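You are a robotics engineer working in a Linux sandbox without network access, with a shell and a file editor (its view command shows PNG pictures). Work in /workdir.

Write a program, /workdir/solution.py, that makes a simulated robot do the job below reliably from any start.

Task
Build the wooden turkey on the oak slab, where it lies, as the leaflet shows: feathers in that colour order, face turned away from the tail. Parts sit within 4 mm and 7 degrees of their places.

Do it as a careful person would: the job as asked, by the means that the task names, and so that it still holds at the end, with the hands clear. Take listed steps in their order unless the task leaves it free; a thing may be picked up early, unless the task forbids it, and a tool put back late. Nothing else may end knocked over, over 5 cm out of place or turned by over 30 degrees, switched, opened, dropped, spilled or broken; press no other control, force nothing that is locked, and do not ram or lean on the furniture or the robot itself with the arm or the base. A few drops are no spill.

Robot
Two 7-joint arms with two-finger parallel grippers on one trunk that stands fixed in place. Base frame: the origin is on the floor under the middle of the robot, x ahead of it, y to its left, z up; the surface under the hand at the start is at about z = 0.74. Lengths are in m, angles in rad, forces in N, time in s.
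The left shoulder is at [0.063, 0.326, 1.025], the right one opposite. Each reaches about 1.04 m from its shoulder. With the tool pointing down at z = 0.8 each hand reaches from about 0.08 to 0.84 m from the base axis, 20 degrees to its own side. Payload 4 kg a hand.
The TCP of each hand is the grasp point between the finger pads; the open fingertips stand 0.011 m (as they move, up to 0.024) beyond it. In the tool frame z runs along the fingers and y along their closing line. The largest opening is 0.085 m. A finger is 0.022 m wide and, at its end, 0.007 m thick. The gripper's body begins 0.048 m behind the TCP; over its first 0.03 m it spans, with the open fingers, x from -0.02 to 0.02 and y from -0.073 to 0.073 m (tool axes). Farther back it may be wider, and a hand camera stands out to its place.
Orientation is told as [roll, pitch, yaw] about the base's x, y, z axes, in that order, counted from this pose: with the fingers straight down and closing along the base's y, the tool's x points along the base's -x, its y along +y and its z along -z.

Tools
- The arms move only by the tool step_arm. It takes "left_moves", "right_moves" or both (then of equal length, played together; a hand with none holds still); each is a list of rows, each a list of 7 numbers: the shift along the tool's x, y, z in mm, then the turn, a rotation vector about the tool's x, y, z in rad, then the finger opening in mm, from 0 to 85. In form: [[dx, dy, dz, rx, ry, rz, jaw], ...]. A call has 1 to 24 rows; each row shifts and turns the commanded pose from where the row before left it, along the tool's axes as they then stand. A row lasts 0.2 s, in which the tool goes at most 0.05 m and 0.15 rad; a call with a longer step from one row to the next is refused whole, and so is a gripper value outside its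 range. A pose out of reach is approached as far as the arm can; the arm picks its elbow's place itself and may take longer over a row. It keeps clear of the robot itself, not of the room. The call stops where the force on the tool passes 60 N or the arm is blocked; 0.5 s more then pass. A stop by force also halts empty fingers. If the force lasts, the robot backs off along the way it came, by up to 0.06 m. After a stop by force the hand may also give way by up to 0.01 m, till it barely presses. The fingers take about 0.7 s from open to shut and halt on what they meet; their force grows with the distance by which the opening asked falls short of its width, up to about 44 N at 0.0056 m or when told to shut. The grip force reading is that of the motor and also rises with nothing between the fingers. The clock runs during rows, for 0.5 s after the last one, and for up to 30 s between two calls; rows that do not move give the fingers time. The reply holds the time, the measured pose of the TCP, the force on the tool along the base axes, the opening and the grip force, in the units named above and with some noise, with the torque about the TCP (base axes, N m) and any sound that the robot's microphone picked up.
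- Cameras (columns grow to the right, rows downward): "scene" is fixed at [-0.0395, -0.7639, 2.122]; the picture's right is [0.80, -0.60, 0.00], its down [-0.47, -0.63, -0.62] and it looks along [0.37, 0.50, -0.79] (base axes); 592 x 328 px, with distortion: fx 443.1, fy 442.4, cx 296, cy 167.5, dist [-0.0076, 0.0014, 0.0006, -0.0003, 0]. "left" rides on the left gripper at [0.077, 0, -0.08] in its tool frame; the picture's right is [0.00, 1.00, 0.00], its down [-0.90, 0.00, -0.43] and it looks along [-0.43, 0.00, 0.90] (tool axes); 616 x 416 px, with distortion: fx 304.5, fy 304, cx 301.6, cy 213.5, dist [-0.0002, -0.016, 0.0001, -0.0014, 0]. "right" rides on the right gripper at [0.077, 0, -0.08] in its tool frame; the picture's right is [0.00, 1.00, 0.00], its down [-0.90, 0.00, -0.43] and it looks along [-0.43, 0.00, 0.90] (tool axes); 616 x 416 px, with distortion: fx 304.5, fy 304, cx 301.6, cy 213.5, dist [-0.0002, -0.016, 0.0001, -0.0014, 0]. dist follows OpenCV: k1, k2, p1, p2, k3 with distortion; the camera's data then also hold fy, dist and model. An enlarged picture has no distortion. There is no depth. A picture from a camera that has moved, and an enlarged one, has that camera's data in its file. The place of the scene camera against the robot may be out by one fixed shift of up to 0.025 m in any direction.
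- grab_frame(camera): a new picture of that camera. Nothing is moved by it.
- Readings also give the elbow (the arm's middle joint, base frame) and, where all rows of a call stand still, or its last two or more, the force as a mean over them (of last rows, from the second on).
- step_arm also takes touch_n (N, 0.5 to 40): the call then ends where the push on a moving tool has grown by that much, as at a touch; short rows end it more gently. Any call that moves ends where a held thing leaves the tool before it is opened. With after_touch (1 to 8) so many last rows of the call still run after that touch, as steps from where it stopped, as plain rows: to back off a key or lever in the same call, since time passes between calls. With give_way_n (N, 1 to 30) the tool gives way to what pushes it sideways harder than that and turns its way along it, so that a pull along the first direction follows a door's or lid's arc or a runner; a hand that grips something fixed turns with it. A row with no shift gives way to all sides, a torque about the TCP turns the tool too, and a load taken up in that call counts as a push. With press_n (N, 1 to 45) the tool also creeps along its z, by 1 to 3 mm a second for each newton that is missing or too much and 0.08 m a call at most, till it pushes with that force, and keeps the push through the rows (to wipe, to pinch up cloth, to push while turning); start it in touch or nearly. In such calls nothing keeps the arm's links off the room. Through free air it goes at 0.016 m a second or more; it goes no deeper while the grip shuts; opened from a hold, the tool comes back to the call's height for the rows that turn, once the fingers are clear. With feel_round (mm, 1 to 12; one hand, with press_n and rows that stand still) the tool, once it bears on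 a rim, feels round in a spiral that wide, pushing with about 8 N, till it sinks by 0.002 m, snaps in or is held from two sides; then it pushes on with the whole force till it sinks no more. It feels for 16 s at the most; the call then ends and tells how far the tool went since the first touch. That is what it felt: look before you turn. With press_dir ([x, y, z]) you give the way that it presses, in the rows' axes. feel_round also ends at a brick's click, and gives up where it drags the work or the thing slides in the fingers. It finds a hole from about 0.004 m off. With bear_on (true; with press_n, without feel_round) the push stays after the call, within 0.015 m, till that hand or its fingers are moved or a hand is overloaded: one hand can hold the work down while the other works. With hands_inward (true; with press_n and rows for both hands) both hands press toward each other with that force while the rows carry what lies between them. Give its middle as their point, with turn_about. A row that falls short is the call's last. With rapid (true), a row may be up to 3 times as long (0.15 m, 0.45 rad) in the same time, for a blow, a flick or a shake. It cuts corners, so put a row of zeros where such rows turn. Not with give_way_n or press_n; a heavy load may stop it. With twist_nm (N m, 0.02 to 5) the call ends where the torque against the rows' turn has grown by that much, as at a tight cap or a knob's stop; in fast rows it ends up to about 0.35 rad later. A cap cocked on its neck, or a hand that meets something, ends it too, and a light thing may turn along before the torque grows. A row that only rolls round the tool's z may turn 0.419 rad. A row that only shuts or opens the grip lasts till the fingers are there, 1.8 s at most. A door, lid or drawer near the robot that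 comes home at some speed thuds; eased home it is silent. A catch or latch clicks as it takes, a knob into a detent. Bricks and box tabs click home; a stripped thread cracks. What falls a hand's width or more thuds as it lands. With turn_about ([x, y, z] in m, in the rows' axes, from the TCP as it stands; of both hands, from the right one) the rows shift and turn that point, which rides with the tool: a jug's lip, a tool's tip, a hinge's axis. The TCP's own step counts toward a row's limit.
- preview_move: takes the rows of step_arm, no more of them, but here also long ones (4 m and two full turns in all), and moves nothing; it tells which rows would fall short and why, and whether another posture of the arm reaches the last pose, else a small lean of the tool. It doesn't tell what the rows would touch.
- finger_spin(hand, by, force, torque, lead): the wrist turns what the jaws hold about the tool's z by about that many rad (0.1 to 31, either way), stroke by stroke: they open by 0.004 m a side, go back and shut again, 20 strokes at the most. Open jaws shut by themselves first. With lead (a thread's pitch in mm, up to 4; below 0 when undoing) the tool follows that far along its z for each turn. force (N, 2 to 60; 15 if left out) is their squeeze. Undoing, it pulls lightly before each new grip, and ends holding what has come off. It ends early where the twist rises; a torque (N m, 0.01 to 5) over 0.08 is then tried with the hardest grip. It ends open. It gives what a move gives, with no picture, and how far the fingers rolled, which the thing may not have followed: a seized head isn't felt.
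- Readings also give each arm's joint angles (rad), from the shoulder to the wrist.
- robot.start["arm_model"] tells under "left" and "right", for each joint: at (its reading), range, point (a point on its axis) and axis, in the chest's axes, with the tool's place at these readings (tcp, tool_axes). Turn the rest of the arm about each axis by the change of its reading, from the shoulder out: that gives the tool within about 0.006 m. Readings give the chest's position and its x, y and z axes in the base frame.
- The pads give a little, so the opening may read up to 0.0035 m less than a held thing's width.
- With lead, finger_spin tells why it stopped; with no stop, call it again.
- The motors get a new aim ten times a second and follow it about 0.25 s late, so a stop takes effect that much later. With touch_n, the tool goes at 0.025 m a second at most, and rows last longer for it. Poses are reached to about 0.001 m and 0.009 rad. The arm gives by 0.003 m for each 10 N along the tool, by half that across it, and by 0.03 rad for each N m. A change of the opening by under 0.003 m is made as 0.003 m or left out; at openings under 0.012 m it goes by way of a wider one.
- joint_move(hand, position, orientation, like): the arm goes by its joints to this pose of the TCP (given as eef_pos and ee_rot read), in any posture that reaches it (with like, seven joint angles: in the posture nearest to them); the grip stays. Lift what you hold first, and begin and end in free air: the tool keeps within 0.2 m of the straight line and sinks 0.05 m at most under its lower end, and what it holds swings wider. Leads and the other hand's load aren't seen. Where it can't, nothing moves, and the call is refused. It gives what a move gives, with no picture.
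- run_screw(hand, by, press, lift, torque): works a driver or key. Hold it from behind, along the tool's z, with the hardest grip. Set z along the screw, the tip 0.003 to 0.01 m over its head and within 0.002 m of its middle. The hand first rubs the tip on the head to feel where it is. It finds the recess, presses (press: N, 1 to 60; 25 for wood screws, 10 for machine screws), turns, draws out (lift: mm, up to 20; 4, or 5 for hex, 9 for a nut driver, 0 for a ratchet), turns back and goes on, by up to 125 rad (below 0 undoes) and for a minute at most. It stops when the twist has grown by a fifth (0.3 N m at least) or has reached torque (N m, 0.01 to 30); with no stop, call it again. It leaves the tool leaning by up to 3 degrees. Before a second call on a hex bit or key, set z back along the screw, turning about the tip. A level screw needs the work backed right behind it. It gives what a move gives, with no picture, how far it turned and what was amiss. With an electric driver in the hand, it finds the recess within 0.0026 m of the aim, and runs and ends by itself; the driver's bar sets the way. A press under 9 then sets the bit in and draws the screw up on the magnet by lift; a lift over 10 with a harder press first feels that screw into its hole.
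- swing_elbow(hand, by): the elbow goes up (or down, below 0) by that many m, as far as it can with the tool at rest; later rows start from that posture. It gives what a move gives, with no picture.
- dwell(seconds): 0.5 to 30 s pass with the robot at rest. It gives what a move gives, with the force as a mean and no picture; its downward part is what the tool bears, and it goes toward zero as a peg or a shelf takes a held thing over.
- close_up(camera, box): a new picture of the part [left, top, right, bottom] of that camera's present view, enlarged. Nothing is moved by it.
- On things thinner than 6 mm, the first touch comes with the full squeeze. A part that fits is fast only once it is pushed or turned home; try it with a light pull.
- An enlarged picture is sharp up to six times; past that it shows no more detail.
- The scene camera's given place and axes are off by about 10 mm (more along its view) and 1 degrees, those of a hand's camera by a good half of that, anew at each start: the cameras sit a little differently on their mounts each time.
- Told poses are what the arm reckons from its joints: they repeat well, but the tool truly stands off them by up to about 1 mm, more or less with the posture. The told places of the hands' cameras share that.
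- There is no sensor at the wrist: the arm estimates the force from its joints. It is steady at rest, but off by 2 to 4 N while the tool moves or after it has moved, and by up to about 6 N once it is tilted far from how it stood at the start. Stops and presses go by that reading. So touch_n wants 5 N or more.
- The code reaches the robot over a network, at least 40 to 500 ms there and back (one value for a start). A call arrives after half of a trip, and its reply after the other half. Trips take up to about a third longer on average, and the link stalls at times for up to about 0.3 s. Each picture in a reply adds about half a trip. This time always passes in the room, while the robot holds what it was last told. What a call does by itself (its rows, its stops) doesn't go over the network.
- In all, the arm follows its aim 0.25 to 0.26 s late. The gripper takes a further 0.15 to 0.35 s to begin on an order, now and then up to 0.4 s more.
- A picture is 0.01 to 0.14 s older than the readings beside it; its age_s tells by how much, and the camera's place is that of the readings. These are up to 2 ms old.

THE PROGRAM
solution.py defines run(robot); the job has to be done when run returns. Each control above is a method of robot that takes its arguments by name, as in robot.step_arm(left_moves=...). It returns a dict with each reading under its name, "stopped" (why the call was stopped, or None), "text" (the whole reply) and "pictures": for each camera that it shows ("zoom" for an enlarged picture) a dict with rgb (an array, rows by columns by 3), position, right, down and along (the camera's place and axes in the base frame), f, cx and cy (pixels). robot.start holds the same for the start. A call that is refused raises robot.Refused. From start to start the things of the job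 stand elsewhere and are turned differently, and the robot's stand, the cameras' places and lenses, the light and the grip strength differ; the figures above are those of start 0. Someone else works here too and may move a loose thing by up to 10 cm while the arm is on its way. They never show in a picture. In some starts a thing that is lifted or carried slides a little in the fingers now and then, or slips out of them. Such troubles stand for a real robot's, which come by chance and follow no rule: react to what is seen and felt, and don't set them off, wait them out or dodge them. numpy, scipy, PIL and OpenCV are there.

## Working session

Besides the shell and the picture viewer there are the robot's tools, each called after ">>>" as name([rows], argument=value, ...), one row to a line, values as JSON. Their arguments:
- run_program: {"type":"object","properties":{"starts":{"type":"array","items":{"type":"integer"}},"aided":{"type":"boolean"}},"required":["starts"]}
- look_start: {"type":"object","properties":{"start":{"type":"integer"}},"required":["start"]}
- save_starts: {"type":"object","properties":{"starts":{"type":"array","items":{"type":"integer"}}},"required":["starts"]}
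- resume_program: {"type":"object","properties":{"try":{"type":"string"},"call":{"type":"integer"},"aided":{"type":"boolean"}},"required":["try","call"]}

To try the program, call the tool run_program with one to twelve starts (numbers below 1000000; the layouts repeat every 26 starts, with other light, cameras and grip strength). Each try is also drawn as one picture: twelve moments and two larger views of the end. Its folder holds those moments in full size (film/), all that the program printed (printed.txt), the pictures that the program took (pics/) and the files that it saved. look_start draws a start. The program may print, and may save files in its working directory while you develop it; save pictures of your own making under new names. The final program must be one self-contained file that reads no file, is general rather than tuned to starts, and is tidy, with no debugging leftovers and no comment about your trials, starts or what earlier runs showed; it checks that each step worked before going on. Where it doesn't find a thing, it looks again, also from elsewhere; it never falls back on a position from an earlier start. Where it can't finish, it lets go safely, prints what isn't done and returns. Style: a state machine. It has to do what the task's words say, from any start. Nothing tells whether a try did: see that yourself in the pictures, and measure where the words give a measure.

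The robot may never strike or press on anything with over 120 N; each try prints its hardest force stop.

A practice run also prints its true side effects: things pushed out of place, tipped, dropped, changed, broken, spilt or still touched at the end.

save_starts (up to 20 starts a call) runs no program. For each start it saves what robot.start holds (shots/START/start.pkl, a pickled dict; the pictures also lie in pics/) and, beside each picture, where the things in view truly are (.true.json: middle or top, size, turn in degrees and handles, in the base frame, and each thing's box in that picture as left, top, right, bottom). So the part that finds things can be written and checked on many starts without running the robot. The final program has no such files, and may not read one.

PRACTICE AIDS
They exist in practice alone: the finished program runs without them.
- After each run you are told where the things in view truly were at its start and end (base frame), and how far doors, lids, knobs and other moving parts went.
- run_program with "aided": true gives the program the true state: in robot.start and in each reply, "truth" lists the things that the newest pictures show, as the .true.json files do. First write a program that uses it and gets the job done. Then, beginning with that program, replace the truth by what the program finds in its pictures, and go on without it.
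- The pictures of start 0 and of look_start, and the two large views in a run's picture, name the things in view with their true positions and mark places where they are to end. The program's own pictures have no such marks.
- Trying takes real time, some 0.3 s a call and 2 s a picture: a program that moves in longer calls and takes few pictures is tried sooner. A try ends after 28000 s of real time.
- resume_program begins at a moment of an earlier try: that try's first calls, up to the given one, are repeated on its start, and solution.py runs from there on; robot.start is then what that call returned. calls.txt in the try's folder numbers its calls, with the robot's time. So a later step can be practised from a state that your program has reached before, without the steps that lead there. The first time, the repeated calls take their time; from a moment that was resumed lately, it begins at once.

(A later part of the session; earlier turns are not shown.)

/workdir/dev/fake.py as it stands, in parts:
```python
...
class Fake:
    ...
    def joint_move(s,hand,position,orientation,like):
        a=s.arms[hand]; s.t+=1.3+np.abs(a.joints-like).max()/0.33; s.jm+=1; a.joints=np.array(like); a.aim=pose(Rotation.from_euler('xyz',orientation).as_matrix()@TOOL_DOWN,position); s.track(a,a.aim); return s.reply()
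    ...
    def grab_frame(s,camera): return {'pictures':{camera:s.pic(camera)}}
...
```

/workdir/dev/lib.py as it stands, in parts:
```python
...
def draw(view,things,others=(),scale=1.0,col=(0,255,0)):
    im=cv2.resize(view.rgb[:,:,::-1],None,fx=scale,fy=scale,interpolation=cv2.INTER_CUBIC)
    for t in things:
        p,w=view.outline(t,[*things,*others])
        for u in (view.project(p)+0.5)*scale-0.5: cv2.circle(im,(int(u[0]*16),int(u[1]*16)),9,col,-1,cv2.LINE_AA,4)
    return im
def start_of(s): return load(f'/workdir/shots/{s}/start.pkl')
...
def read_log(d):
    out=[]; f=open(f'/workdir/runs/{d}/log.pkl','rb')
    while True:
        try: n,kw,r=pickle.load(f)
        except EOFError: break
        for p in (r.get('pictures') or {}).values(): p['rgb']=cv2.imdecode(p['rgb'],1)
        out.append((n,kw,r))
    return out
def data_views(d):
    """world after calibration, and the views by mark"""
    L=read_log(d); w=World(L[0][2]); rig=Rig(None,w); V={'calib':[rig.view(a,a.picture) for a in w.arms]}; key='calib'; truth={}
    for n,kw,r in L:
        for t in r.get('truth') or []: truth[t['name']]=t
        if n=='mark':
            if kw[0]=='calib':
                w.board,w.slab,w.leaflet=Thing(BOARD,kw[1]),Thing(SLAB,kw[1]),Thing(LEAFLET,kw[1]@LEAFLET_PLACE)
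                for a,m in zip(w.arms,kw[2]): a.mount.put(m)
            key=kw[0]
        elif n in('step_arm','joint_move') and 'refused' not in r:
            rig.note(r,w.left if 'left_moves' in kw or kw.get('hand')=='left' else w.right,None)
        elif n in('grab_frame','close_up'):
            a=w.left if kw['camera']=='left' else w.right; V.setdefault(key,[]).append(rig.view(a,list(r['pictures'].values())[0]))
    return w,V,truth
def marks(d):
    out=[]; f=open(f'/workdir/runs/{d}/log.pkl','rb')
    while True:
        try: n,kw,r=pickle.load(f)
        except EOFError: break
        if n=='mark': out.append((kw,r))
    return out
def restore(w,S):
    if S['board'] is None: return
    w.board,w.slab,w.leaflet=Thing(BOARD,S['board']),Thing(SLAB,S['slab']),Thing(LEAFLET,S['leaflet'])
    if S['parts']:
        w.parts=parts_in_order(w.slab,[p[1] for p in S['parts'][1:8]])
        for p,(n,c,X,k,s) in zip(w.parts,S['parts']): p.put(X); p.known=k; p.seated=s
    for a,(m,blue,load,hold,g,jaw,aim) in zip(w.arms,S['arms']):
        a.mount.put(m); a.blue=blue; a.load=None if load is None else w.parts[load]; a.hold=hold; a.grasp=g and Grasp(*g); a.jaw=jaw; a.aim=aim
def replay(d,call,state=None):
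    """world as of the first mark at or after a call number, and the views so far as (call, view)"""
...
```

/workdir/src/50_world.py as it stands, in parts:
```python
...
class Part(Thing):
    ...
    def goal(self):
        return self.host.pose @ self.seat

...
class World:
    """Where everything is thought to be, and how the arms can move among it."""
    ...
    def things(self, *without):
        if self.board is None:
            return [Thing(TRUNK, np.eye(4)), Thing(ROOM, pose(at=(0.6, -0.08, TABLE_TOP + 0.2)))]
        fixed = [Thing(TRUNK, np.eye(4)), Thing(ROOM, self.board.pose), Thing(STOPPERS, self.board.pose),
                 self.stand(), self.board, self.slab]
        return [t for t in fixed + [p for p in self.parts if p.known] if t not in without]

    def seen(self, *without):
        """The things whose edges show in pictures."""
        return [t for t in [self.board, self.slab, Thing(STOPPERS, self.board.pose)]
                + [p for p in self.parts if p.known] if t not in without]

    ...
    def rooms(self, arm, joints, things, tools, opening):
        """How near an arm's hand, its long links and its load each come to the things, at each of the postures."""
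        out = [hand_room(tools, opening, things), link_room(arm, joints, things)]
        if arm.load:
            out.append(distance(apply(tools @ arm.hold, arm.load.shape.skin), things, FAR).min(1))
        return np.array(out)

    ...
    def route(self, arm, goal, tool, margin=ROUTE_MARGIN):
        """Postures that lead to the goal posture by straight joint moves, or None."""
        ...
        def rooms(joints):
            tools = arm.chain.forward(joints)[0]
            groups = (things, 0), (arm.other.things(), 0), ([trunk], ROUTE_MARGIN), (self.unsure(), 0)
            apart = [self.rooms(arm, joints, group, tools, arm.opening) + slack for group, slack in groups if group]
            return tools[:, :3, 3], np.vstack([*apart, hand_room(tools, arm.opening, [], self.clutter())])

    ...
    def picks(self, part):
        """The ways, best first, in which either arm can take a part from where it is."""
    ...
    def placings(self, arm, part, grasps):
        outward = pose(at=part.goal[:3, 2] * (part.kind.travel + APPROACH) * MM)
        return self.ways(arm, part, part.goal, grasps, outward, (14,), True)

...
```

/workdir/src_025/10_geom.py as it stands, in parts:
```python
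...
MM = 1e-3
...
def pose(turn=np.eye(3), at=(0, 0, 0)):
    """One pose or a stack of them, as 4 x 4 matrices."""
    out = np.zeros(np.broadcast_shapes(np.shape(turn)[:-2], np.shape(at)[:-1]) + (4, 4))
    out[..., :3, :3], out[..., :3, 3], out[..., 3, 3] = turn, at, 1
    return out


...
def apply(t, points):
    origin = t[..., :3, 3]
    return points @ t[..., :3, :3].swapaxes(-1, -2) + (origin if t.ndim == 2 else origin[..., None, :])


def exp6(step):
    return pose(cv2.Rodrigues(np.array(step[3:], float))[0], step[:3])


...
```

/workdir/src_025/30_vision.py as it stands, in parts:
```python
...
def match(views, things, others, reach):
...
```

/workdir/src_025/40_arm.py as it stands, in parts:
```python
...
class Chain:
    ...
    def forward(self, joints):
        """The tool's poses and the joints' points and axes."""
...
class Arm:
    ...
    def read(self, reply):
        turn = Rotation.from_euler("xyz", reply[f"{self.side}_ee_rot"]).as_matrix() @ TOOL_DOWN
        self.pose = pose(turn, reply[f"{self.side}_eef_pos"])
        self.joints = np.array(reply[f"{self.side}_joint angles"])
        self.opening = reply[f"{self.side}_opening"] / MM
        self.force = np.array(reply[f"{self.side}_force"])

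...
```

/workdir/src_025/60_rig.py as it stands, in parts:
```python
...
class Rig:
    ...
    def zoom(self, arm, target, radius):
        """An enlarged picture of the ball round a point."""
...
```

```bash
cd /workdir && sed -n 1,117p src/70_find.py; sed -n 157,216p src/70_find.py
```

```text
# ---------------------------------------------------------------- finding things

BOARD_CELL = 8 * MM
PATCH_PIXEL = 1.25 * MM
EDGE_BINS = 8
PART_SPREAD = (0.17, 0.2, 0.5)


def likeness(colours, wanted, spread=(0.13, 0.15, 0.55)):
    return np.exp(-0.5 * (((colours - wanted) / spread) ** 2).sum(-1))


def bluest_place(views):
    """The board's rough pose from where the table looks blue, or None."""
    level = TABLE_TOP + BOARD_THICKNESS
    xs, ys = np.arange(-0.3, 1.5, BOARD_CELL), np.arange(-0.9, 0.9, BOARD_CELL)
    cells = np.stack(np.meshgrid(xs, ys, [level]), -1).reshape(-1, 3)
    near = (np.abs(cells[:, :2] - (0.6, 0)) < (0.35, 0.8)).all(1)
    votes = np.zeros(len(cells))
    for view in views:
        seen = np.nonzero(near)[0]
        seen = seen[view.shows(cells[seen], ())]
        if len(seen) > 300:
            colours = view.colours_at(cells[seen])
            warmth = colours[:, :2].sum(1)
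            table = np.median(colours[warmth > np.percentile(warmth, 55)], axis=0)
            votes[seen] += likeness(colours, table - TABLE_COLOUR) - likeness(colours, table)
    votes = np.clip(votes, -1, 1).reshape(len(ys), len(xs)).astype(np.float32)
    reach = np.arange(-56, 57) * BOARD_CELL
    window = np.stack(np.meshgrid(reach, reach, [-1 * MM]), -1).reshape(-1, 3)
    best = (0.0, None)
    for yaw in range(0, 360, 3):
        points = apply(spin(EZ, -yaw), window)
        off = BOARD.solids[0].heights(points).max(1)
        wood = distance(points + 5 * MM * EZ, [Thing(BOARD, np.eye(4)), Thing(SLAB, np.eye(4))], 2 * MM) < 0
        pattern = np.where((off < 0) & ~wood, 1.0, -1.0 * (off < 40 * MM)).reshape(len(reach), -1)
        score = cv2.filter2D(votes, -1, (pattern / np.abs(pattern).sum()).astype(np.float32))
        row, column = np.unravel_index(score.argmax(), score.shape)
        if score[row, column] > best[0]:
            best = (score[row, column], pose(at=(xs[column], ys[row], level)) @ spin(EZ, yaw))
    return best[1] if best[0] > 0.25 else None


def gradients(image):
    return [cv2.Sobel(image, -1, *order, scale=1 / 8) for order in ((1, 0), (0, 1))]


def hue(colour):
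    """The angle of a colour round the white of paper."""
    return np.arctan2(colour[..., 1] - PAPER_COLOUR[1], colour[..., 0] - PAPER_COLOUR[0])


def name_feathers(colours):
    """Shares the feathers' colour names out among seven measured colours."""
    named = hue(np.array([COLOURS[name] for name in FEATHER_COLOURS]))
    return [FEATHER_COLOURS[i] for i in linear_sum_assignment((hue(np.array(colours))[:, None] - named) ** 2)[1]]


def fits_colour(views, part, others, rivals=()):
    """Whether the pictures show the part's colour, and not one more like that of a rival."""
    tints = [view.tint(apply(part.pose, part.shape.core), others) for view in views]
    tints = [tint for tint in tints if tint is not None]
    if not tints:
        return False
    tint = np.mean(tints, axis=0)
    nearest = min([part, *rivals], key=lambda other: abs(hue(np.array(COLOURS[other.colour])) - hue(tint)))
    return nearest is part and likeness(tint, COLOURS[part.colour], PART_SPREAD) > 0.004


class Evidence:
    """What a picture shows that the known things do not account for."""

    def __init__(self, view, things, printed=()):
        self.view, self.mask = view, view.explained(things, printed)

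    def spots(self, world):
        """Places on the table, the board or the slab with unexplained edges over them."""
        change = np.linalg.norm(np.dstack(gradients(self.view.image)), axis=2)
        edges = (change > 2.4 * EDGE_CONTRAST) & (cv2.dilate(self.mask, np.ones((5, 5))) == 0)
        xs, ys = np.arange(-480, 420, 4), np.arange(-660, 660, 4)
        cells = world.ground(apply(world.board.pose, grid(xs, ys, [0]) * MM))
        pixels = self.view.project(cells + 12 * MM * EZ).reshape(len(xs), len(ys), 2)
        density = sample(cv2.blur(edges.astype(np.float32), (5, 5)), pixels) * self.view.inside(pixels)
        density = cv2.GaussianBlur(density, (0, 0), 4)
        return cells[((density == cv2.dilate(density, np.ones((9, 9)))) & (density > 0.025)).ravel()]

    def layers(self, spot, radius, colour):
        """For a patch round a spot: how much it speaks for an edge in each direction, and for a colour.

        Also gives the map from points onto the patch.
        """
        view = self.view
        scale = apply(inv(view.camera), spot)[2] / view.focal[0] / PATCH_PIXEL
        size = 2 * int(radius / PATCH_PIXEL)
        origin = size / 2 - scale * view.project(spot)

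        def cut(image, **border):
            return cv2.warpAffine(image, np.c_[scale * np.eye(2), origin], (size, size), **border)

        image = cv2.GaussianBlur(view.image, (0, 0), 0.4 / scale) if scale < 0.8 else view.image
        dx, dy = gradients(cut(image, borderMode=cv2.BORDER_REPLICATE))
        unseen = cv2.dilate(cut(self.mask, borderValue=1), np.ones((3, 3))) > 0
        angles = np.arange(EDGE_BINS) * np.pi / EDGE_BINS
        change = np.array([np.linalg.norm(np.cos(a) * dy - np.sin(a) * dx, axis=2) for a in angles])
        most = change.max(0) + 1e-6
        edges = (change / most) ** 6 * most ** 3 / (most ** 3 + (1.6 * EDGE_CONTRAST) ** 3) * ~unseen
        edges = [cv2.blur(cv2.dilate(layer, np.ones((3, 3))), (3, 3)) for layer in edges]
        edges = [np.maximum(layer, 0.3 * unseen) - 0.15 - 0.6 * cv2.blur(layer, (17, 17)) for layer in edges]
        tinted = 0.3 * (likeness(cut(view.colours), COLOURS[colour], PART_SPREAD) - 0.4)
        return np.array([*edges, tinted], np.float32), lambda points: scale * view.project(points) + origin


def edge_bins(pixels, ahead):
    way = ahead - pixels
    return np.round(np.arctan2(way[..., 1], way[..., 0]) / np.pi * EDGE_BINS).astype(int) % EDGE_BINS


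def search(evidence, part, turns, spot, heights, reach=28 * MM):
    """Scores and rough poses, best first, of a part that lies near a spot in one of the turns."""
    shape = part.shape
    poses = turns @ pose(at=-shape.centre)
    poses = pose(at=spot - np.outer(apply(poses, shape.corners)[..., 2].min(1), EZ)) @ poses
    steps = np.arange(-reach, reach + MM, 2 * PATCH_PIXEL)
    offsets = grid(steps, steps, np.array(heights) * MM)
    pictures = []
    for item in evidence:
        layers, onto = item.layers(spot, 3 * shape.radius + 2 * reach + 25 * MM, part.colour)
        moves = np.round((onto(spot + offsets) - onto(spot)) / 2).astype(int)
        windows = np.lib.stride_tricks.sliding_window_view(layers, 2 * np.ptp(moves, axis=0)[::-1] + 1, (1, 2))
        sights = (apply(inv(poses), item.view.camera[None, :3, 3])[:, 0] - shape.centre) @ SIGHTS.T
        pictures.append((windows[..., ::2, ::2], onto, moves.min(0), (moves - moves.min(0)).T, sights.argmax(1)))
    scores = np.zeros(len(poses))
    for i, where in enumerate(poses):
        total = 0
        for windows, onto, low, (column, row), sights in pictures:
            rows = shape.sketches[sights[i]]
            rim, ahead, inner = onto(apply(where, np.stack([rows[:, :3], rows[:, :3] + MM * rows[:, 3:6],
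                                                            0.4 * shape.centre + 0.6 * rows[:, :3]])))
            bins = edge_bins(rim, ahead)
            x, y = np.clip(np.round(np.r_[rim, inner]).astype(int) + 2 * low, 0, np.array(windows.shape[2:0:-1]) - 1).T
            sums = windows[np.r_[bins, np.full(len(bins), EDGE_BINS)], y, x].sum(0)
            total = total + sums[row, column] / np.sqrt(len(rows))
        scores[i] = total.max() / len(pictures)
        where[:3, 3] += offsets[total.argmax()]
    order = np.argsort(-scores)
    return scores[order], poses[order]


def best_fit(views, shape, guesses, others, spread):
    """Fits a shape from each of the guesses. Gives the best fit's pose and the share of it that is borne out."""
    best = (-np.inf, guesses[0], 0.0)
    for guess in guesses:
        for view in views:
            view.told.pose = view.told.guess
        thing = Thing(shape, guess, spread)
        refine(views, [thing], others, (3, 2.2, 1.5, 1, 0.6))
        share, count = support(views, thing, others, 0.6)
        merit = (share - 0.45) * np.sqrt(count)
        buried = np.mean(distance(apply(thing.pose, shape.core), others, MM) < -MM)
        if merit > best[0] and count > 1.2 * len(shape.sketches[0]) and buried < 0.25:
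            best = (merit, thing.pose, share)
    return best[1:]


def identify(views, world, part, spot, hunches):
    """The pose of a part that lies near a spot, and how well the pictures bear it out."""
    others = world.seen()
    evidence = [Evidence(view, others, [world.stand()]) for view in views]
    spread = doubt(4, 10, pose(at=part.shape.centre))
    guesses = search(evidence, part, part.kind.resting, spot, range(-9, 20, 3))[1][:5]
    where, share = best_fit(views, part.shape, [*guesses, *hunches], others, spread)
    if share < 0.8:
        guesses = search(evidence, part, part.kind.leaning, spot, range(-40, 25, 4))[1][:12]
        where, share = best_fit(views, part.shape, [where, *guesses], others, spread)
    return where, share
```

```bash
cd /workdir/dev && cat > w151.py <<'E'
from lib import *
d='027_start151'
L=[x for x in read_log(d) if x[0]!='mark']
w,V,S=replay(d,418,'CARRY'); a=w.left; p=a.load; print('start',a.joints)
j0=a.joints; goal=np.array(L[420][1]['like']); tool=a.chain.forward(goal[None])[0][0]
st=w.route(a,goal,tool); print('route',st and [np.round(s,2) for s in st])
rows=np.array(L[419][1]['left_moves']); print(len(rows),L[419][2]['stopped'],L[419][2]['text'][-400:])
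T=a.aim
for i,r in enumerate(rows):
    T=T@exp6(np.r_[r[:3]*MM,r[3:6]]); 
    if i%3==2: print(i,T[:3,3]/MM,T[:3,2])
a.read(L[419][2]); j1=a.joints
print('route2',w.route(a,goal,tool))
a.opening=35.7
J=np.linspace(j1,goal,11); Ts=a.chain.forward(J)[0]
for j,T in zip(J,Ts): print(T[:3,3]/MM,'wing low',apply(T@a.hold,p.shape.corners)[:,2].min()/MM,'rooms',w.rooms(a,j[None],w.things(p),T[None],35.7).ravel()/MM)
print('board',w.board.pose[:3,3])
E
../py w151.py
```

```text
start [ 0.91  1.14  0.02  0.69  0.46  1.02 -1.09]
route [array([ 1.06,  0.8 ,  0.  ,  0.77,  0.47,  1.33, -1.12]), array([-0.36,  0.6 ,  0.  ,  2.21, -1.63,  1.15,  1.45])]
24 None .0, 2.094]
right_force: [-0.3, -1.7, 1.2]
right_torque: [0.33, 0.0, 0.1]
right_opening: 0.0201
right_grip_force: 0.0
right_joint angles: [-0.578, 0.251, 0.002, 1.62, -0.002, 1.271, -0.468]
right_elbow: [0.1451, -0.392, 1.432]
left joints allow a turn about the tool's z of: [4.363, -4.887]
chest position: [-0.0001, -0.0, 1.0247]
chest axes: [[1.0, 0.0001, 0.0], [-0.0001, 1.0, 0.0], [0.0, 0.0, 1.0]]
2 [ 581.18 -212.    944.26] [ 0.5   0.   -0.87]
5 [ 536.55 -155.18  934.6 ] [ 0.3   0.02 -0.95]
8 [490.22 -80.48 875.23] [-0.07 -0.07 -1.  ]
11 [445.8  -38.45 863.99] [-0.33 -0.33 -0.88]
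14 [446.06 -15.97 888.72] [-0.31 -0.67 -0.68]
17 [491.91  25.49 919.04] [-0.03 -0.87 -0.49]
20 [548.03 108.27 933.91] [ 0.35 -0.85 -0.39]
23 [564.31 150.59 874.14] [ 0.49 -0.79 -0.37]
route2 [array([-0.36,  0.6 ,  0.  ,  2.21, -1.63,  1.15,  1.45])]
[564.41 149.91 874.26] wing low 844.8910937493812 rooms [20.   60.14 20.  ]
[512.24 132.36 833.81] wing low 800.824476301542 rooms [20.   79.72 20.  ]
[466.33 127.9  807.58] wing low 773.157688925979 rooms [ 20.   102.12  20.  ]
[431.15 131.01 794.64] wing low 760.3494512581619 rooms [ 20.   126.82  20.  ]
[409.34 137.4  792.91] wing low 759.5386327392756 rooms [ 19.47 133.    20.  ]
[401.99 144.62 800.15] wing low 767.8030934244707 rooms [ 20. 133.  20.]
[408.83 152.06 814.86] wing low 783.1960093584389 rooms [ 20. 133.  20.]
[428.37 160.47 836.79] wing low 805.3740547361978 rooms [ 20. 133.  20.]
[457.91 171.33 867.04] wing low 835.6667498867697 rooms [ 20. 133.  20.]
[493.46 186.11 907.55] wing low 876.574430215843 rooms [ 20. 133.  20.]
[529.84 205.84 960.35] wing low 930.7815829838037 rooms [ 20. 133.  20.]
board [0.59 0.03 0.75]
```

```bash
cd /workdir && python3 - <<'E'
import glob,re,collections
for f in sorted(glob.glob('runs/0[12]*_start*/trace.txt')):
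    L=open(f).read().split('\n'); tr=False; sh=[]; out=[]
    for l in L:
        if 'TROUBLE' in l: tr=True
        if 'identify' in l: sh.append(l.split()[-1])
        if l.startswith('   examine'):
            if tr and 'True' in l: out.append(l.split('[')[0].replace('examine','').strip()+' '+'/'.join(sh))
            sh=[]
    if out: print(f[5:-10],'; '.join(out)[:330])
E
echo; cat runs/02[47]_start*/trace.txt | grep -A3 "PICK wing" | grep take | awk '{print $2,$3}' | sort | uniq -c;  cat runs/02[47]_start*/trace.txt | grep -A3 "PICK .* feather" | grep take | awk '{print $2,$3}' | sort | uniq -c; cat runs/02[47]_start*/trace.txt | grep "HAND_OVER" | awk '{print $NF}' | sort | uniq -c
```

```text
012_start11 red feather 0.95
012_start7 red feather 0.95
012_start8 red feather 0.86
012_start9 red feather 0.97
013_start4 body 0.92; body 0.91
013_start8 body 0.9
014_start26 body 0.85; body 0.86
014_start27 head 0.86
014_start32 head 0.87
014_start4 body 0.89
014_start8 red feather 0.87; body 0.91; wing 0.9
015_start10 tail 0.87; body 0.88; head 0.87
015_start11 red feather 0.91; pumpkin 0.87
015_start13 red feather 0.92; wing 0.93; wing 0.92; wing 0.91
015_start14 yellow feather 0.91; body 0.86; head 0.88
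015_start15 yellow feather 0.89; orange feather 0.92; orange feather 0.88; body 0.89; head 0.87; hat 0.67/0.67
015_start16 body 0.92
015_start18 tail 0.67/0.68; head 0.92; head 0.91; hat 0.96
015_start19 orange feather 0.94; orange feather 0.94; orange feather 0.97; red feather 0.95
015_start3 body 0.88; body 0.86; pumpkin 0.68/0.69; pumpkin 0.62/0.63; hat 0.68/0.72
015_start7 tail 0.96; body 0.94; wing 0.9; head 0.88
015_start9 orange feather 0.95; orange feather 0.81; orange feather 0.93; orange feather 0.98; orange feather 0.93; body 0.94
017_start46 orange feather 0.94
017_start47 pumpkin 0.86
017_start50 body 0.87; body 0.85
017_start57 head 0.96
017_start58 orange feather 0.93
017_start70 red feather 0.96; head 0.87
021_start52 yellow feather 0.83; body 0.83; head 0.9
021_start53 orange feather 0.94; red feather 0.81; body 0.86; wing 0.6/0.68
021_start55 yellow feather 0.93; body 0.9; pumpkin 0.83; wing 0.78; wing 0.73/0.77; wing 0.89; head 0.93
021_start56 orange feather 0.93; wing 0.95; hat 0.96
021_start59 pumpkin 0.86; head 0.87
021_start60 red feather 0.69/0.93
021_start61 red feather 0.94; wing 0.89; head 0.87; hat 0.83
021_start63 wing 0.83; hat 0.93
021_start64 body 0.9; pumpkin 0.81; head 0.92; hat 0.96
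022_start105 body 0.83
022_start107 head 0.92; head 0.92
022_start108 pumpkin 0.78; tail 0.76; tail 0.63/0.79; tail 0.72/0.77; tail 0.74/0.85
022_start110 pumpkin 0.84; head 0.93
022_start112 head 0.83
022_start114 body 0.85
023_start105 hat 0.94
024_start118 head 0.83
024_start119 head 0.89
024_start123 pumpkin 0.81
027_start145 pumpkin 0.86
027_start148 yellow feather 0.89
027_start150 body 0.94
027_start151 wing 0.54/0.63; wing 0.64/0.64; wing 0.61/0.67; wing 0.59/0.64; wing 0.59/0.62; wing 0.62/0.66; wing 0.63/0.67; wing 0.84; wing 0.57/0.64

      1 left w12
     21 left w36
      5 left w6
     24 right w6
    103 left w6
     66 right w6
      9 body
     23 head
```

```bash
cd /workdir/dev && ../py - <<'E'
from lib import *
L=[x for x in read_log('027_start151') if x[0]!='mark']
kw=L[421][1]; print(kw)
open('/workdir/solution.py','w').write(f'''
def run(robot):
    kw={kw!r}
    kw['position'][2]+=0.06
    r=robot.joint_move(**kw)
    print(r['time_s'],r['left_eef_pos'],r['left_opening'],r['left_joint angles'],r['stopped'])
    robot.grab_frame(camera='left')
    if not r['stopped']:
        kw['position'][2]-=0.06
        r=robot.joint_move(**kw)
        print(r['time_s'],r['left_eef_pos'],r['left_opening'],r['left_joint angles'],r['left_force'],r['stopped'])
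        robot.grab_frame(camera='left')
    robot.grab_frame(camera='scene')
    r=robot.dwell(seconds=2); print([l for l in r['text'].split('\\n') if 'heard' in l])
''')
E
sed -n 416,423p ../runs/027_start151/calls.txt
```

```text
{'hand': 'left', 'position': [0.401993657306211, 0.14462340686300934, 0.8001487319326623], 'like': [-0.6505425950971204, 1.0261108457613914, -0.6355, 2.174069021217676, -0.9728732877466327, 0.48304546418002914, 1.0094161572916713], 'orientation': [0.949380329745011, -0.13409707198228982, -3.0384241892492674]}
416 848.5 s step_arm
417 850.6 s step_arm
418 851.0 s close_up
419 860.2 s step_arm
420 864.1 s joint_move
421 865.6 s step_arm
422 868.8 s step_arm
423 873.5 s step_arm
```

>>> resume_program(try="027_start151", call=419)

```text
start 151: the program ran to its end; ended at 868 s after 4 calls; force stops 0; side effects: tk wing0 is still touched; picture: runs/028_start151/film.png
truly, at the start (base frame, m): tail holder middle [0.75, -0.235, 0.807], turned -90.0 degrees; red feather middle [0.533, 0.315, 0.804], turned -90.0 degrees; orange feather middle [0.653, 0.195, 0.804], turned -90.0 degrees; yellow feather middle [0.533, 0.255, 0.804], turned -90.0 degrees; green feather middle [0.653, 0.315, 0.804], turned -90.0 degrees; yellow feather middle [0.653, 0.375, 0.804], turned -90.0 degrees; orange feather middle [0.533, 0.195, 0.804], turned -90.0 degrees; red feather middle [0.653, 0.255, 0.804], turned -90.0 degrees; turkey body middle [0.673, -0.397, 0.788], turned 53.0 degrees; turkey wing middle [0.645, -0.21, 0.789], turned -90.0 degrees; turkey wing middle [0.645, -0.275, 0.789], turned -90.0 degrees; turkey head middle [0.438, -0.106, 0.75], turned -6.0 degrees; turkey hat middle [0.757, 0.119, 0.762], turned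 -18.0 degrees; wooden pumpkin middle [0.713, 0.007, 0.768], turned -79.0 degrees; oak slab middle [0.59, 0.025, 0.771], turned -90.0 degrees; turkey board middle [0.635, 0.025, 0.753], turned -90.0 degrees
truly, at the end (base frame, m): tail holder middle [0.63, 0.025, 0.821], turned -90.0 degrees; red feather middle [0.629, -0.06, 0.866], turned 90.0 degrees; orange feather middle [0.63, 0.088, 0.892], turned -90.0 degrees; yellow feather middle [0.631, -0.01, 0.91], turned -90.0 degrees; green feather middle [0.628, 0.024, 0.916], turned -90.0 degrees; yellow feather middle [0.63, 0.059, 0.91], turned -90.0 degrees; orange feather middle [0.63, -0.039, 0.892], turned -90.0 degrees; red feather middle [0.63, 0.109, 0.866], turned -90.0 degrees; turkey body middle [0.568, 0.025, 0.811], turned 89.0 degrees; turkey wing middle [0.567, -0.034, 0.842], turned -91.0 degrees; turkey head middle [0.438, -0.106, 0.75], turned -6.0 degrees; turkey hat middle [0.757, 0.119, 0.762], turned -19.0 degrees; wooden pumpkin middle [0.562, -0.049, 0.8], turned -104.0 degrees; oak slab middle [0.59, 0.025, 0.771], turned -90.0 degrees; turkey board middle [0.635, 0.025, 0.753], turned -90.0 degrees
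863.7 [0.4027, 0.1448, 0.857] 0.0 [-0.661, 0.852, -0.653, 2.189, -0.941, 0.597, 0.873] stopped (left hand): the held thing left the tool; the commanded pose is now the measured one
[]
```

```bash
cd /workdir && ls runs/028_start151/pics runs/028_start151/film; python3 - <<'E'
import cv2,glob,numpy as np
fs=sorted(glob.glob('runs/028_start151/pics/*left.png'))+sorted(glob.glob('runs/027_start151/pics/*zoom.png'),key=lambda f:abs(int(f.split('/')[-1].split('_')[0])-428))[:0]
import re
z=[f for f in sorted(glob.glob('runs/027_start151/pics/*zoom.png')) if 410<int(f.split('/')[-1].split('_')[0])<440]
print(fs,z)
ims=[cv2.resize(cv2.imread(f),(616,416)) for f in fs[-2:]+z[-1:]]
cv2.imwrite('v/a.png',np.hstack(ims))
E
```

```text
runs/028_start151/film:
00_0s.png
01_31s.png
02_81s.png
03_110s.png
04_162s.png
05_201s.png
06_293s.png
07_367s.png
08_506s.png
09_628s.png
10_829s.png
11_868s.png

runs/028_start151/pics:
471_left.json
471_left.png
472_scene.json
472_scene.png
['runs/028_start151/pics/471_left.png'] ['runs/027_start151/pics/412_zoom.png', 'runs/027_start151/pics/413_zoom.png', 'runs/027_start151/pics/417_zoom.png', 'runs/027_start151/pics/418_zoom.png', 'runs/027_start151/pics/422_zoom.png', 'runs/027_start151/pics/423_zoom.png', 'runs/027_start151/pics/426_zoom.png', 'runs/027_start151/pics/433_zoom.png', 'runs/027_start151/pics/435_zoom.png', 'runs/027_start151/pics/436_zoom.png', 'runs/027_start151/pics/439_zoom.png']
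```

View /workdir/v/a.png

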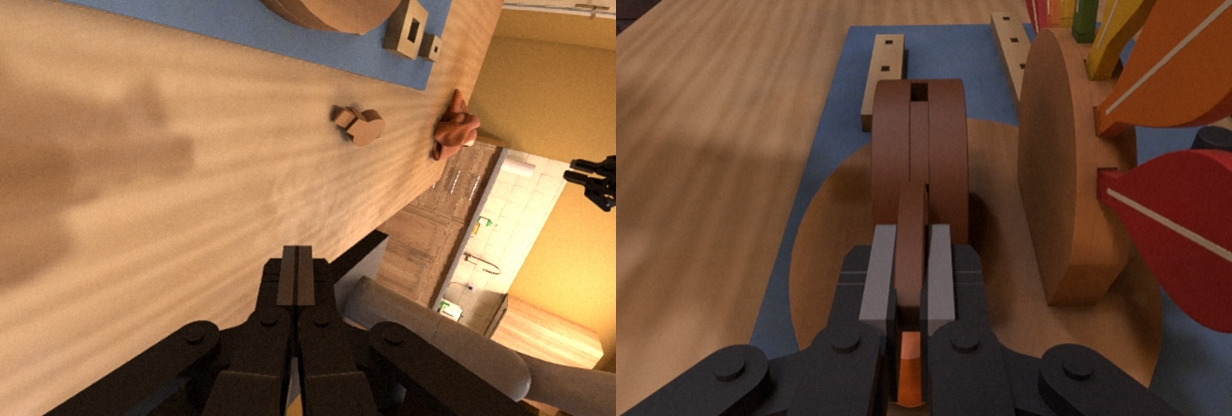

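```bash
cd /workdir && python3 - <<'E'
import glob,re,numpy as np
for f in sorted(glob.glob('runs/0*_start*/trace.txt')):
    L=open(f).read().split('\n'); take=''; st=''
    for i,l in enumerate(L):
        if l.startswith('   take'): take=' '.join(l.split()[1:4])
        m=re.match(r'\[(\d+)\|(\d+)s\]',l)
        if m: st=m[0]
        if 'TROUBLE' in l and 'slipped' in l:
            ex=next((x for x in L[i:] if x.startswith('   examine') and 'True' in x),'')
            print(f[5:-10],st,l[10:60],take,'|',ex[10:60])
E
```

```text
013_start1 [490|882s] HAND_OVER the head slipped out of the right hand right w75 c10.9 | 
013_start4 [333|544s] PICK the body slipped out of the left hand left w80 c0.0 |  body [586.63 -93.4  795.19] True [0.05 0.   1.  ]
014_start4 [305|495s] PICK the body slipped out of the left hand left w83 c0.7 |  body [585.17 -89.49 795.08] True [0.02 0.02 1.  ]
014_start8 [358|582s] RELEASE the body slipped out of the right hand right w83 c0.0 |  body [565.47 -41.6  828.17] True [0. 0. 1.]
014_start8 [459|766s] AIM the wing slipped out of the right hand right w6 c1.2 |  wing [ 639.84 -153.37  764.31] True [-0.86  0.48 
015_start10 [46|131s] CARRY the tail slipped out of the right hand right w20 c0.3 |  tail [ 752.84 -228.    805.76] True [-0.01  0.03 
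015_start10 [353|716s] CARRY the body slipped out of the left hand left w84 c2.3 |  body [ 398.94 -101.43  787.36] True [0.   0.76 0.
015_start10 [572|1168s] CARRY the head slipped out of the left hand left w41 c1.7 |  head [453.03 121.98 768.19] True [-1.    0.01  0.
015_start11 [79|176s] CARRY the red feather slipped out of the right han right w6 c0.3 |  red feather [465.29 297.5  753.54] True [-0.   -0
015_start11 [408|753s] CARRY the pumpkin slipped out of the right hand right w40 c2.3 |  pumpkin [773.69   6.62 781.39] True [ 0.01 -0.   
015_start13 [300|532s] CARRY the red feather slipped out of the left hand left w6 c0.0 |  red feather [577.11 170.54 750.59] True [ 0.71 -0
015_start13 [492|957s] CARRY the wing slipped out of the left hand left w36 c3.3 |  wing [ 584.34 -152.39  764.62] True [ 1.   -0.01 
015_start13 [512|1010s] PICK the wing slipped out of the left hand left w33 c11.7 |  wing [ 597.31 -154.1   764.73] True [1. 0. 0.]
015_start14 [225|472s] CARRY the yellow feather slipped out of the left h left w6 c0.0 |  yellow feather [655.07 325.1  803.63] True [-0.03
015_start14 [345|685s] CARRY the body slipped out of the right hand right w84 c2.3 |  body [337.26 -41.34 771.51] True [ 1.   -0.    0.
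015_start14 [532|1082s] CARRY the head slipped out of the right hand right w41 c6.3 |  head [ 373.63 -553.72  754.42] True [-1.  0.  0.]
015_start14 [564|1161s] AIM the head slipped out of the left hand left w41 c1.5 | 
015_start15 [235|460s] AIM the yellow feather slipped out of the left han left w6 c0.0 |  yellow feather [614.79 172.31 749.59] True [ 1.  
015_start15 [334|697s] AIM the orange feather slipped out of the left han left w6 c0.0 |  orange feather [628.73 189.97 749.66] True [0.81 
015_start15 [500|1137s] CARRY the body slipped out of the left hand left w84 c2.3 |  body [261.58  70.42 800.9 ] True [-0.    0.77  0.
015_start15 [708|1606s] AIM the head slipped out of the left hand left w41 c4.2 |  head [417.19 -63.59 770.31] True [0.01 0.97 0.23]
015_start15 [772|1777s] AIM the hat slipped out of the left hand left w28 c0.0 |  hat [673.25 175.56 776.63] True [-0.66  0.58 -0.4
015_start16 [342|560s] AIM the body slipped out of the right hand right w84 c2.3 |  body [577.21  25.61 827.85] True [-0. -0.  1.]
015_start18 [59|160s] AIM the tail slipped out of the right hand right w20 c0.3 |  tail [566.28  31.91 837.19] True [-1. -0. -0.]
015_start18 [888|1586s] CARRY the head slipped out of the left hand left w41 c1.7 |  head [309.66  25.62 753.46] True [-1.  0.  0.]
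015_start18 [956|1776s] AIM the hat slipped out of the left hand left w28 c0.2 |  hat [376.49  21.58 752.7 ] True [-0.01  0.    1. 
015_start19 [745|975s] AIM the orange feather slipped out of the left han left w6 c0.2 |  orange feather [634.35 188.13 750.83] True [0.7  
015_start19 [844|1158s] AIM the red feather slipped out of the left hand left w6 c0.0 |  red feather [661.3  136.48 750.85] True [0.87 0.4
015_start3 [327|552s] CARRY the body slipped out of the right hand right w84 c2.3 |  body [ 642.16 -186.39  809.1 ] True [0.   0.77 0.
015_start3 [356|639s] CARRY the body slipped out of the left hand left w84 c2.0 |  body [ 475.37 -216.66  765.24] True [ 0.97 -0.   
015_start3 [432|834s] CARRY the pumpkin slipped out of the right hand right w40 c2.2 |  pumpkin [793.29 -22.99 776.08] True [ 0.34 -0.51 
015_start3 [498|996s] PICK the pumpkin slipped out of the right hand right w38 c7.5 |  pumpkin [798.14 -18.07 759.06] True [-0.25 -0.17 
015_start3 [974|2074s] AIM the hat slipped out of the left hand left w28 c0.2 |  hat [280.49 112.2  755.45] True [-0.85 -0.36 -0.3
015_start7 [59|164s] AIM the tail slipped out of the right hand right w20 c0.3 |  tail [631.51 -17.1  833.64] True [-0.   -0.21  0.
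015_start7 [383|748s] AIM the body slipped out of the right hand right w84 c2.7 |  body [570.48 -24.97 827.44] True [-0.  0.  1.]
015_start7 [486|989s] AIM the wing slipped out of the left hand left w36 c5.3 |  wing [592.    39.34 796.95] True [ 0.   -1.    0.
015_start7 [587|1222s] AIM the head slipped out of the left hand left w41 c3.7 |  head [373.81   4.2  753.75] True [-1. -0. -0.]
015_start9 [212|405s] CARRY the orange feather slipped out of the right  right w6 c0.2 |  orange feather [526.92 147.82 764.12] True [ 0.97
015_start9 [606|1321s] CARRY the body slipped out of the left hand left w84 c2.0 |  body [419.08 -87.82 787.27] True [-0.  0.  1.]
017_start50 [341|636s] CARRY the body slipped out of the right hand right w84 c2.0 |  body [ 345.46 -234.43  770.38] True [1.   0.   0.
017_start50 [376|723s] CARRY the body slipped out of the left hand left w84 c2.7 |  body [446.89 155.4  756.21] True [ 1.   -0.   -0.
017_start70 [633|1052s] PICK the head slipped out of the right hand right w24 c10.1 |  head [738.36 -47.3  771.93] True [ 0.81 -0.55  0.
021_start52 [252|496s] AIM the yellow feather slipped out of the left han left w6 c0.0 |  yellow feather [569.65 169.42 749.49] True [ 1.  
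021_start52 [409|807s] AIM the body slipped out of the left hand left w84 c2.7 |  body [567.67  25.29 809.88] True [-0.    0.73  0.
021_start52 [586|1209s] CARRY the head slipped out of the left hand left w41 c1.7 |  head [266.79 -24.39 756.02] True [0.01 0.97 0.23]
021_start53 [135|291s] AIM the orange feather slipped out of the right ha right w6 c0.2 |  orange feather [ 658.15 -222.22  764.65] True [ 1
021_start53 [357|706s] AIM the red feather slipped out of the left hand left w6 c0.0 |  red feather [629.99   8.24 868.6 ] True [0.71 0.7
021_start53 [457|908s] CARRY the body slipped out of the right hand right w84 c2.7 |  body [ 478.28 -105.45  801.88] True [ 0.82 -0.19 
021_start55 [232|401s] CARRY the yellow feather slipped out of the left h left w6 c0.0 |  yellow feather [573.25 283.15 749.8 ] True [1.   
021_start55 [367|594s] AIM the body slipped out of the right hand right w84 c2.3 |  body [568.63  11.05 826.89] True [-0.    0.77  0.
021_start55 [433|802s] CARRY the pumpkin slipped out of the right hand right w40 c2.3 |  pumpkin [765.34 -77.55 780.88] True [-0.  0.  1.]
021_start55 [492|927s] CARRY the wing slipped out of the right hand right w6 c2.2 |  wing [ 636.32 -319.87  801.75] True [ 0.01 -0.22 
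021_start55 [562|1065s] AIM the wing slipped out of the left hand left w36 c3.3 |  wing [566.08  33.36 842.38] True [-0.02 -0.29  0.
021_start56 [510|931s] CARRY the wing slipped out of the left hand left w6 c2.2 |  wing [ 565.16 -131.66  749.16] True [ 1. -0. -0.]
021_start56 [618|1169s] AIM the hat slipped out of the left hand left w28 c0.0 |  hat [565.33 127.81 926.31] True [ 0.25 -0.16  0.9
021_start59 [376|764s] CARRY the pumpkin slipped out of the right hand right w40 c2.3 |  pumpkin [ 741.73 -105.52  780.41] True [-0. -0.  
021_start61 [84|183s] AIM the red feather slipped out of the right hand right w6 c0.3 |  red feather [ 632.75 -106.44  764.1 ] True [ 1.  
021_start61 [436|940s] AIM the wing slipped out of the right hand right w6 c2.2 |  wing [ 582.17 -186.47  764.92] True [-0.04 -1.   
021_start61 [566|1228s] CARRY the head slipped out of the left hand left w41 c3.5 |  head [ 429.85 -223.24  753.75] True [-1.  0.  0.]
021_start61 [628|1402s] AIM the hat slipped out of the right hand right w28 c0.2 |  hat [ 639.32 -125.88  760.86] True [-0.93 -0.01 -
021_start62 [323|583s] CARRY the body slipped out of the left hand left w84 c2.3 | 
021_start63 [386|735s] CARRY the wing slipped out of the right hand right w6 c2.2 |  wing [ 644.92 -277.42  801.6 ] True [-0.   -0.2  
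021_start63 [539|1080s] AIM the hat slipped out of the left hand left w28 c0.0 |  hat [536.24 154.19 776.44] True [-0.65 -0.13  0.7
021_start64 [339|504s] AIM the body slipped out of the right hand right w84 c2.7 |  body [568.2  181.63 794.52] True [ 0.   -0.72 -0.
021_start64 [429|744s] AIM the pumpkin slipped out of the right hand right w40 c2.3 |  pumpkin [ 590.1  -197.19  769.3 ] True [-0.52  0.
021_start64 [643|1244s] CARRY the head slipped out of the left hand left w41 c1.7 |  head [313.49  93.8  750.02] True [0.82 0.55 0.12]
021_start64 [713|1387s] CARRY the hat slipped out of the left hand left w28 c0.0 |  hat [747.48 126.17 760.1 ] True [-0. -0.  1.]
022_start105 [348|593s] CARRY the body slipped out of the right hand right w84 c2.0 |  body [ 871.41 -409.89  800.59] True [0.   0.77 0.
022_start107 [485|953s] PICK the head slipped out of the right hand right w42 c12.4 |  head [ 589.33 -260.59  763.39] True [ 0.82 -0.54 
022_start107 [505|1012s] PICK the head slipped out of the right hand right w42 c12.3 |  head [ 594.61 -255.32  758.2 ] True [ 0.82 -0.54 
022_start110 [540|1081s] PICK the head slipped out of the right hand right w21 c12.8 |  head [ 643.89 -157.26  757.6 ] True [ 0.82 -0.54 
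022_start112 [607|1028s] CARRY the head slipped out of the left hand left w41 c1.7 |  head [448.32  17.02 753.62] True [-1. -0. -0.]
022_start114 [322|617s] HAND_OVER the body slipped out of the right hand right w84 c2.3 |  body [253.93 -99.45 771.03] True [ 1.  0. -0.]
023_start105 [77|1460s] CARRY the hat slipped out of the left hand left w28 c0.2 |  hat [515.11 420.36 767.09] True [-0.01 -0.    1. 
024_start118 [457|795s] PICK the head slipped out of the right hand right w19 c8.6 |  head [ 522.17 -447.37  754.45] True [-1.  0.  0.]
027_start150 [315|552s] PICK the body slipped out of the left hand left w84 c2.0 |  body [ 452.83 -166.41  787.21] True [-0.  0.  1.]
027_start151 [418|851s] CARRY the wing slipped out of the left hand left w36 c3.3 |  wing [662.66   2.19 796.61] True [0.02 1.   0.08]
```

```bash
cd /workdir/dev && cat > wingopt.py <<'E'
from lib import *
for d in sys.argv[1].split(','):
    M=[(k,m) for k,m in marks(d) if k[0]=='PICK' and m['part']==11]
    w=World(start_of(int(d.split('start')[1])%26)); S=M[0][1]; restore(w,S); p=w.parts[11]
    holds=w.picks(p)
    print(d,'slab',w.slab.pose[:2,3])
    for a in w.arms:
        for wd in (6,36):
            h=[x for x in holds if x.arm is a and x.grasp.width==wd]; pl=[x for x in w.placings(a,p,p.kind.grasps) if x.grasp.width==wd]
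            both=sorted((x.cost+y.cost,) for x in h for y in pl if x.grasp is y.grasp)
            print('  ',a.side,wd,'picks',len(h),h and round(h[0].cost,1),'placings',len(pl),pl and round(pl[0].cost,1),'both',len(both),both and round(both[0][0],1))
E
../py wingopt.py 027_start151,027_start150,027_start148,024_start117
```

```text
027_start151 slab [0.59 0.02]
   left 6 picks 0 [] placings 10 7.4 both 0 []
   left 36 picks 8 5.3 placings 19 5.8 both 4 14.6
   right 6 picks 29 1.6 placings 0 [] both 0 []
   right 36 picks 17 5.0 placings 0 [] both 0 []
027_start150 slab [ 0.59 -0.02]
   left 6 picks 0 [] placings 9 7.7 both 0 []
   left 36 picks 6 5.8 placings 17 5.9 both 2 19.6
   right 6 picks 29 1.6 placings 0 [] both 0 []
   right 36 picks 14 6.7 placings 0 [] both 0 []
027_start148 slab [0.59 0.08]
   left 6 picks 3 3.2 placings 12 5.1 both 5 10.3
   left 36 picks 13 5.4 placings 14 6.1 both 10 14.2
   right 6 picks 29 1.7 placings 0 [] both 0 []
   right 36 picks 22 4.7 placings 0 [] both 0 []
024_start117 slab [0.59 0.03]
   left 6 picks 0 [] placings 13 8.5 both 0 []
   left 36 picks 8 6.1 placings 19 4.7 both 4 15.5
   right 6 picks 29 1.7 placings 0 [] both 0 []
   right 36 picks 17 5.1 placings 0 [] both 0 []
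```

```bash
cd /workdir/dev && grep -n "identify 0.84" -B3 -A3 ../runs/027_start151/trace.txt | tail -7 | cut -c1-120; ../py - <<'E'
from lib import *
import re
d='027_start151'
w,V,S=replay(d,1030,'PICK'); p=w.parts[11]; print(p.centre/MM)
ks=sorted(V)[-2:]; 
cv2.imwrite('/workdir/v/a.png',np.hstack([cv2.resize(draw(V[k],[p],w.seen()),(616,416)) for k in ks]))
for d in ('027_start151','027_start150','027_start148'):
    M=[(k,m) for k,m in marks(d) if k[0]=='PICK' and m['part']==8]
    w=World(start_of(int(d.split('start')[1])%26)); S=M[0][1]; restore(w,S); p=w.parts[8]
    for a in w.arms: print(d,a.side,[(x.grasp.width,round(x.cost,1),round(x.grasp.cost,1)) for x in w.placings(a,p,p.kind.grasps)])
E
cd ..; python3 - <<'E'
import glob,collections
R=collections.defaultdict(list)
for f in sorted(glob.glob('runs/02[247]_start*/trace.txt')):
    sh=[]
    for l in open(f):
        if 'TROUBLE' in l: break
        if 'identify' in l: sh.append(float(l.split()[-1]))
        if l.startswith('   examine'):
            if 'True' in l: R[l.split()[1]].append(sh[-1])
            sh=[]
for k,v in R.items(): print(k,len(v),sorted(v)[:6])
E
```

```text
558-   examine wing [ 235.94 -619.77  741.97] False [-0.64  0.46 -0.62]
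559-     identify 0.28
560-   examine wing [ 297.79 -325.25  793.97] False [-0.64  0.46 -0.62]
561:     identify 0.84
562-   examine wing [791.58  64.49 793.97] True [0.22 0.97 0.08]
563-[1030|2984s] CHOOSE wing
564-[1030|2984s] PICK wing
[786.36  68.31 726.22]
027_start151 left [(84, np.float64(9.2), 2.7), (84, np.float64(14.9), 3.0), (84, np.float64(18.1), 2.7)]
027_start151 right [(84, np.float64(14.1), 3.0), (84, np.float64(17.2), 2.7)]
027_start150 left [(84, np.float64(8.8), 2.0), (84, np.float64(9.1), 2.3), (84, np.float64(11.0), 2.3), (84, np.float64(16.8), 3.0), (84, np.float64(21.0), 2.7)]
027_start150 right [(84, np.float64(9.1), 2.0), (84, np.float64(11.0), 2.3), (84, np.float64(12.1), 2.7), (84, np.float64(18.5), 3.0), (84, np.float64(20.2), 2.3), (84, np.float64(21.3), 2.7)]
027_start148 left [(84, np.float64(7.2), 2.3), (84, np.float64(8.3), 2.0), (84, np.float64(9.2), 2.7), (84, np.float64(13.5), 3.0), (84, np.float64(14.4), 2.7), (84, np.float64(18.8), 2.3)]
027_start148 right [(84, np.float64(7.1), 2.3), (84, np.float64(7.8), 2.0), (84, np.float64(9.7), 2.3), (84, np.float64(14.8), 3.0), (84, np.float64(17.9), 2.7)]
head 36 [0.81, 0.81, 0.81, 0.85, 0.86, 0.86]
pumpkin 35 [0.81, 0.81, 0.81, 0.81, 0.82, 0.82]
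body 36 [0.76, 0.84, 0.85, 0.85, 0.86, 0.86]
hat 36 [0.71, 0.84, 0.91, 0.93, 0.93, 0.94]
```

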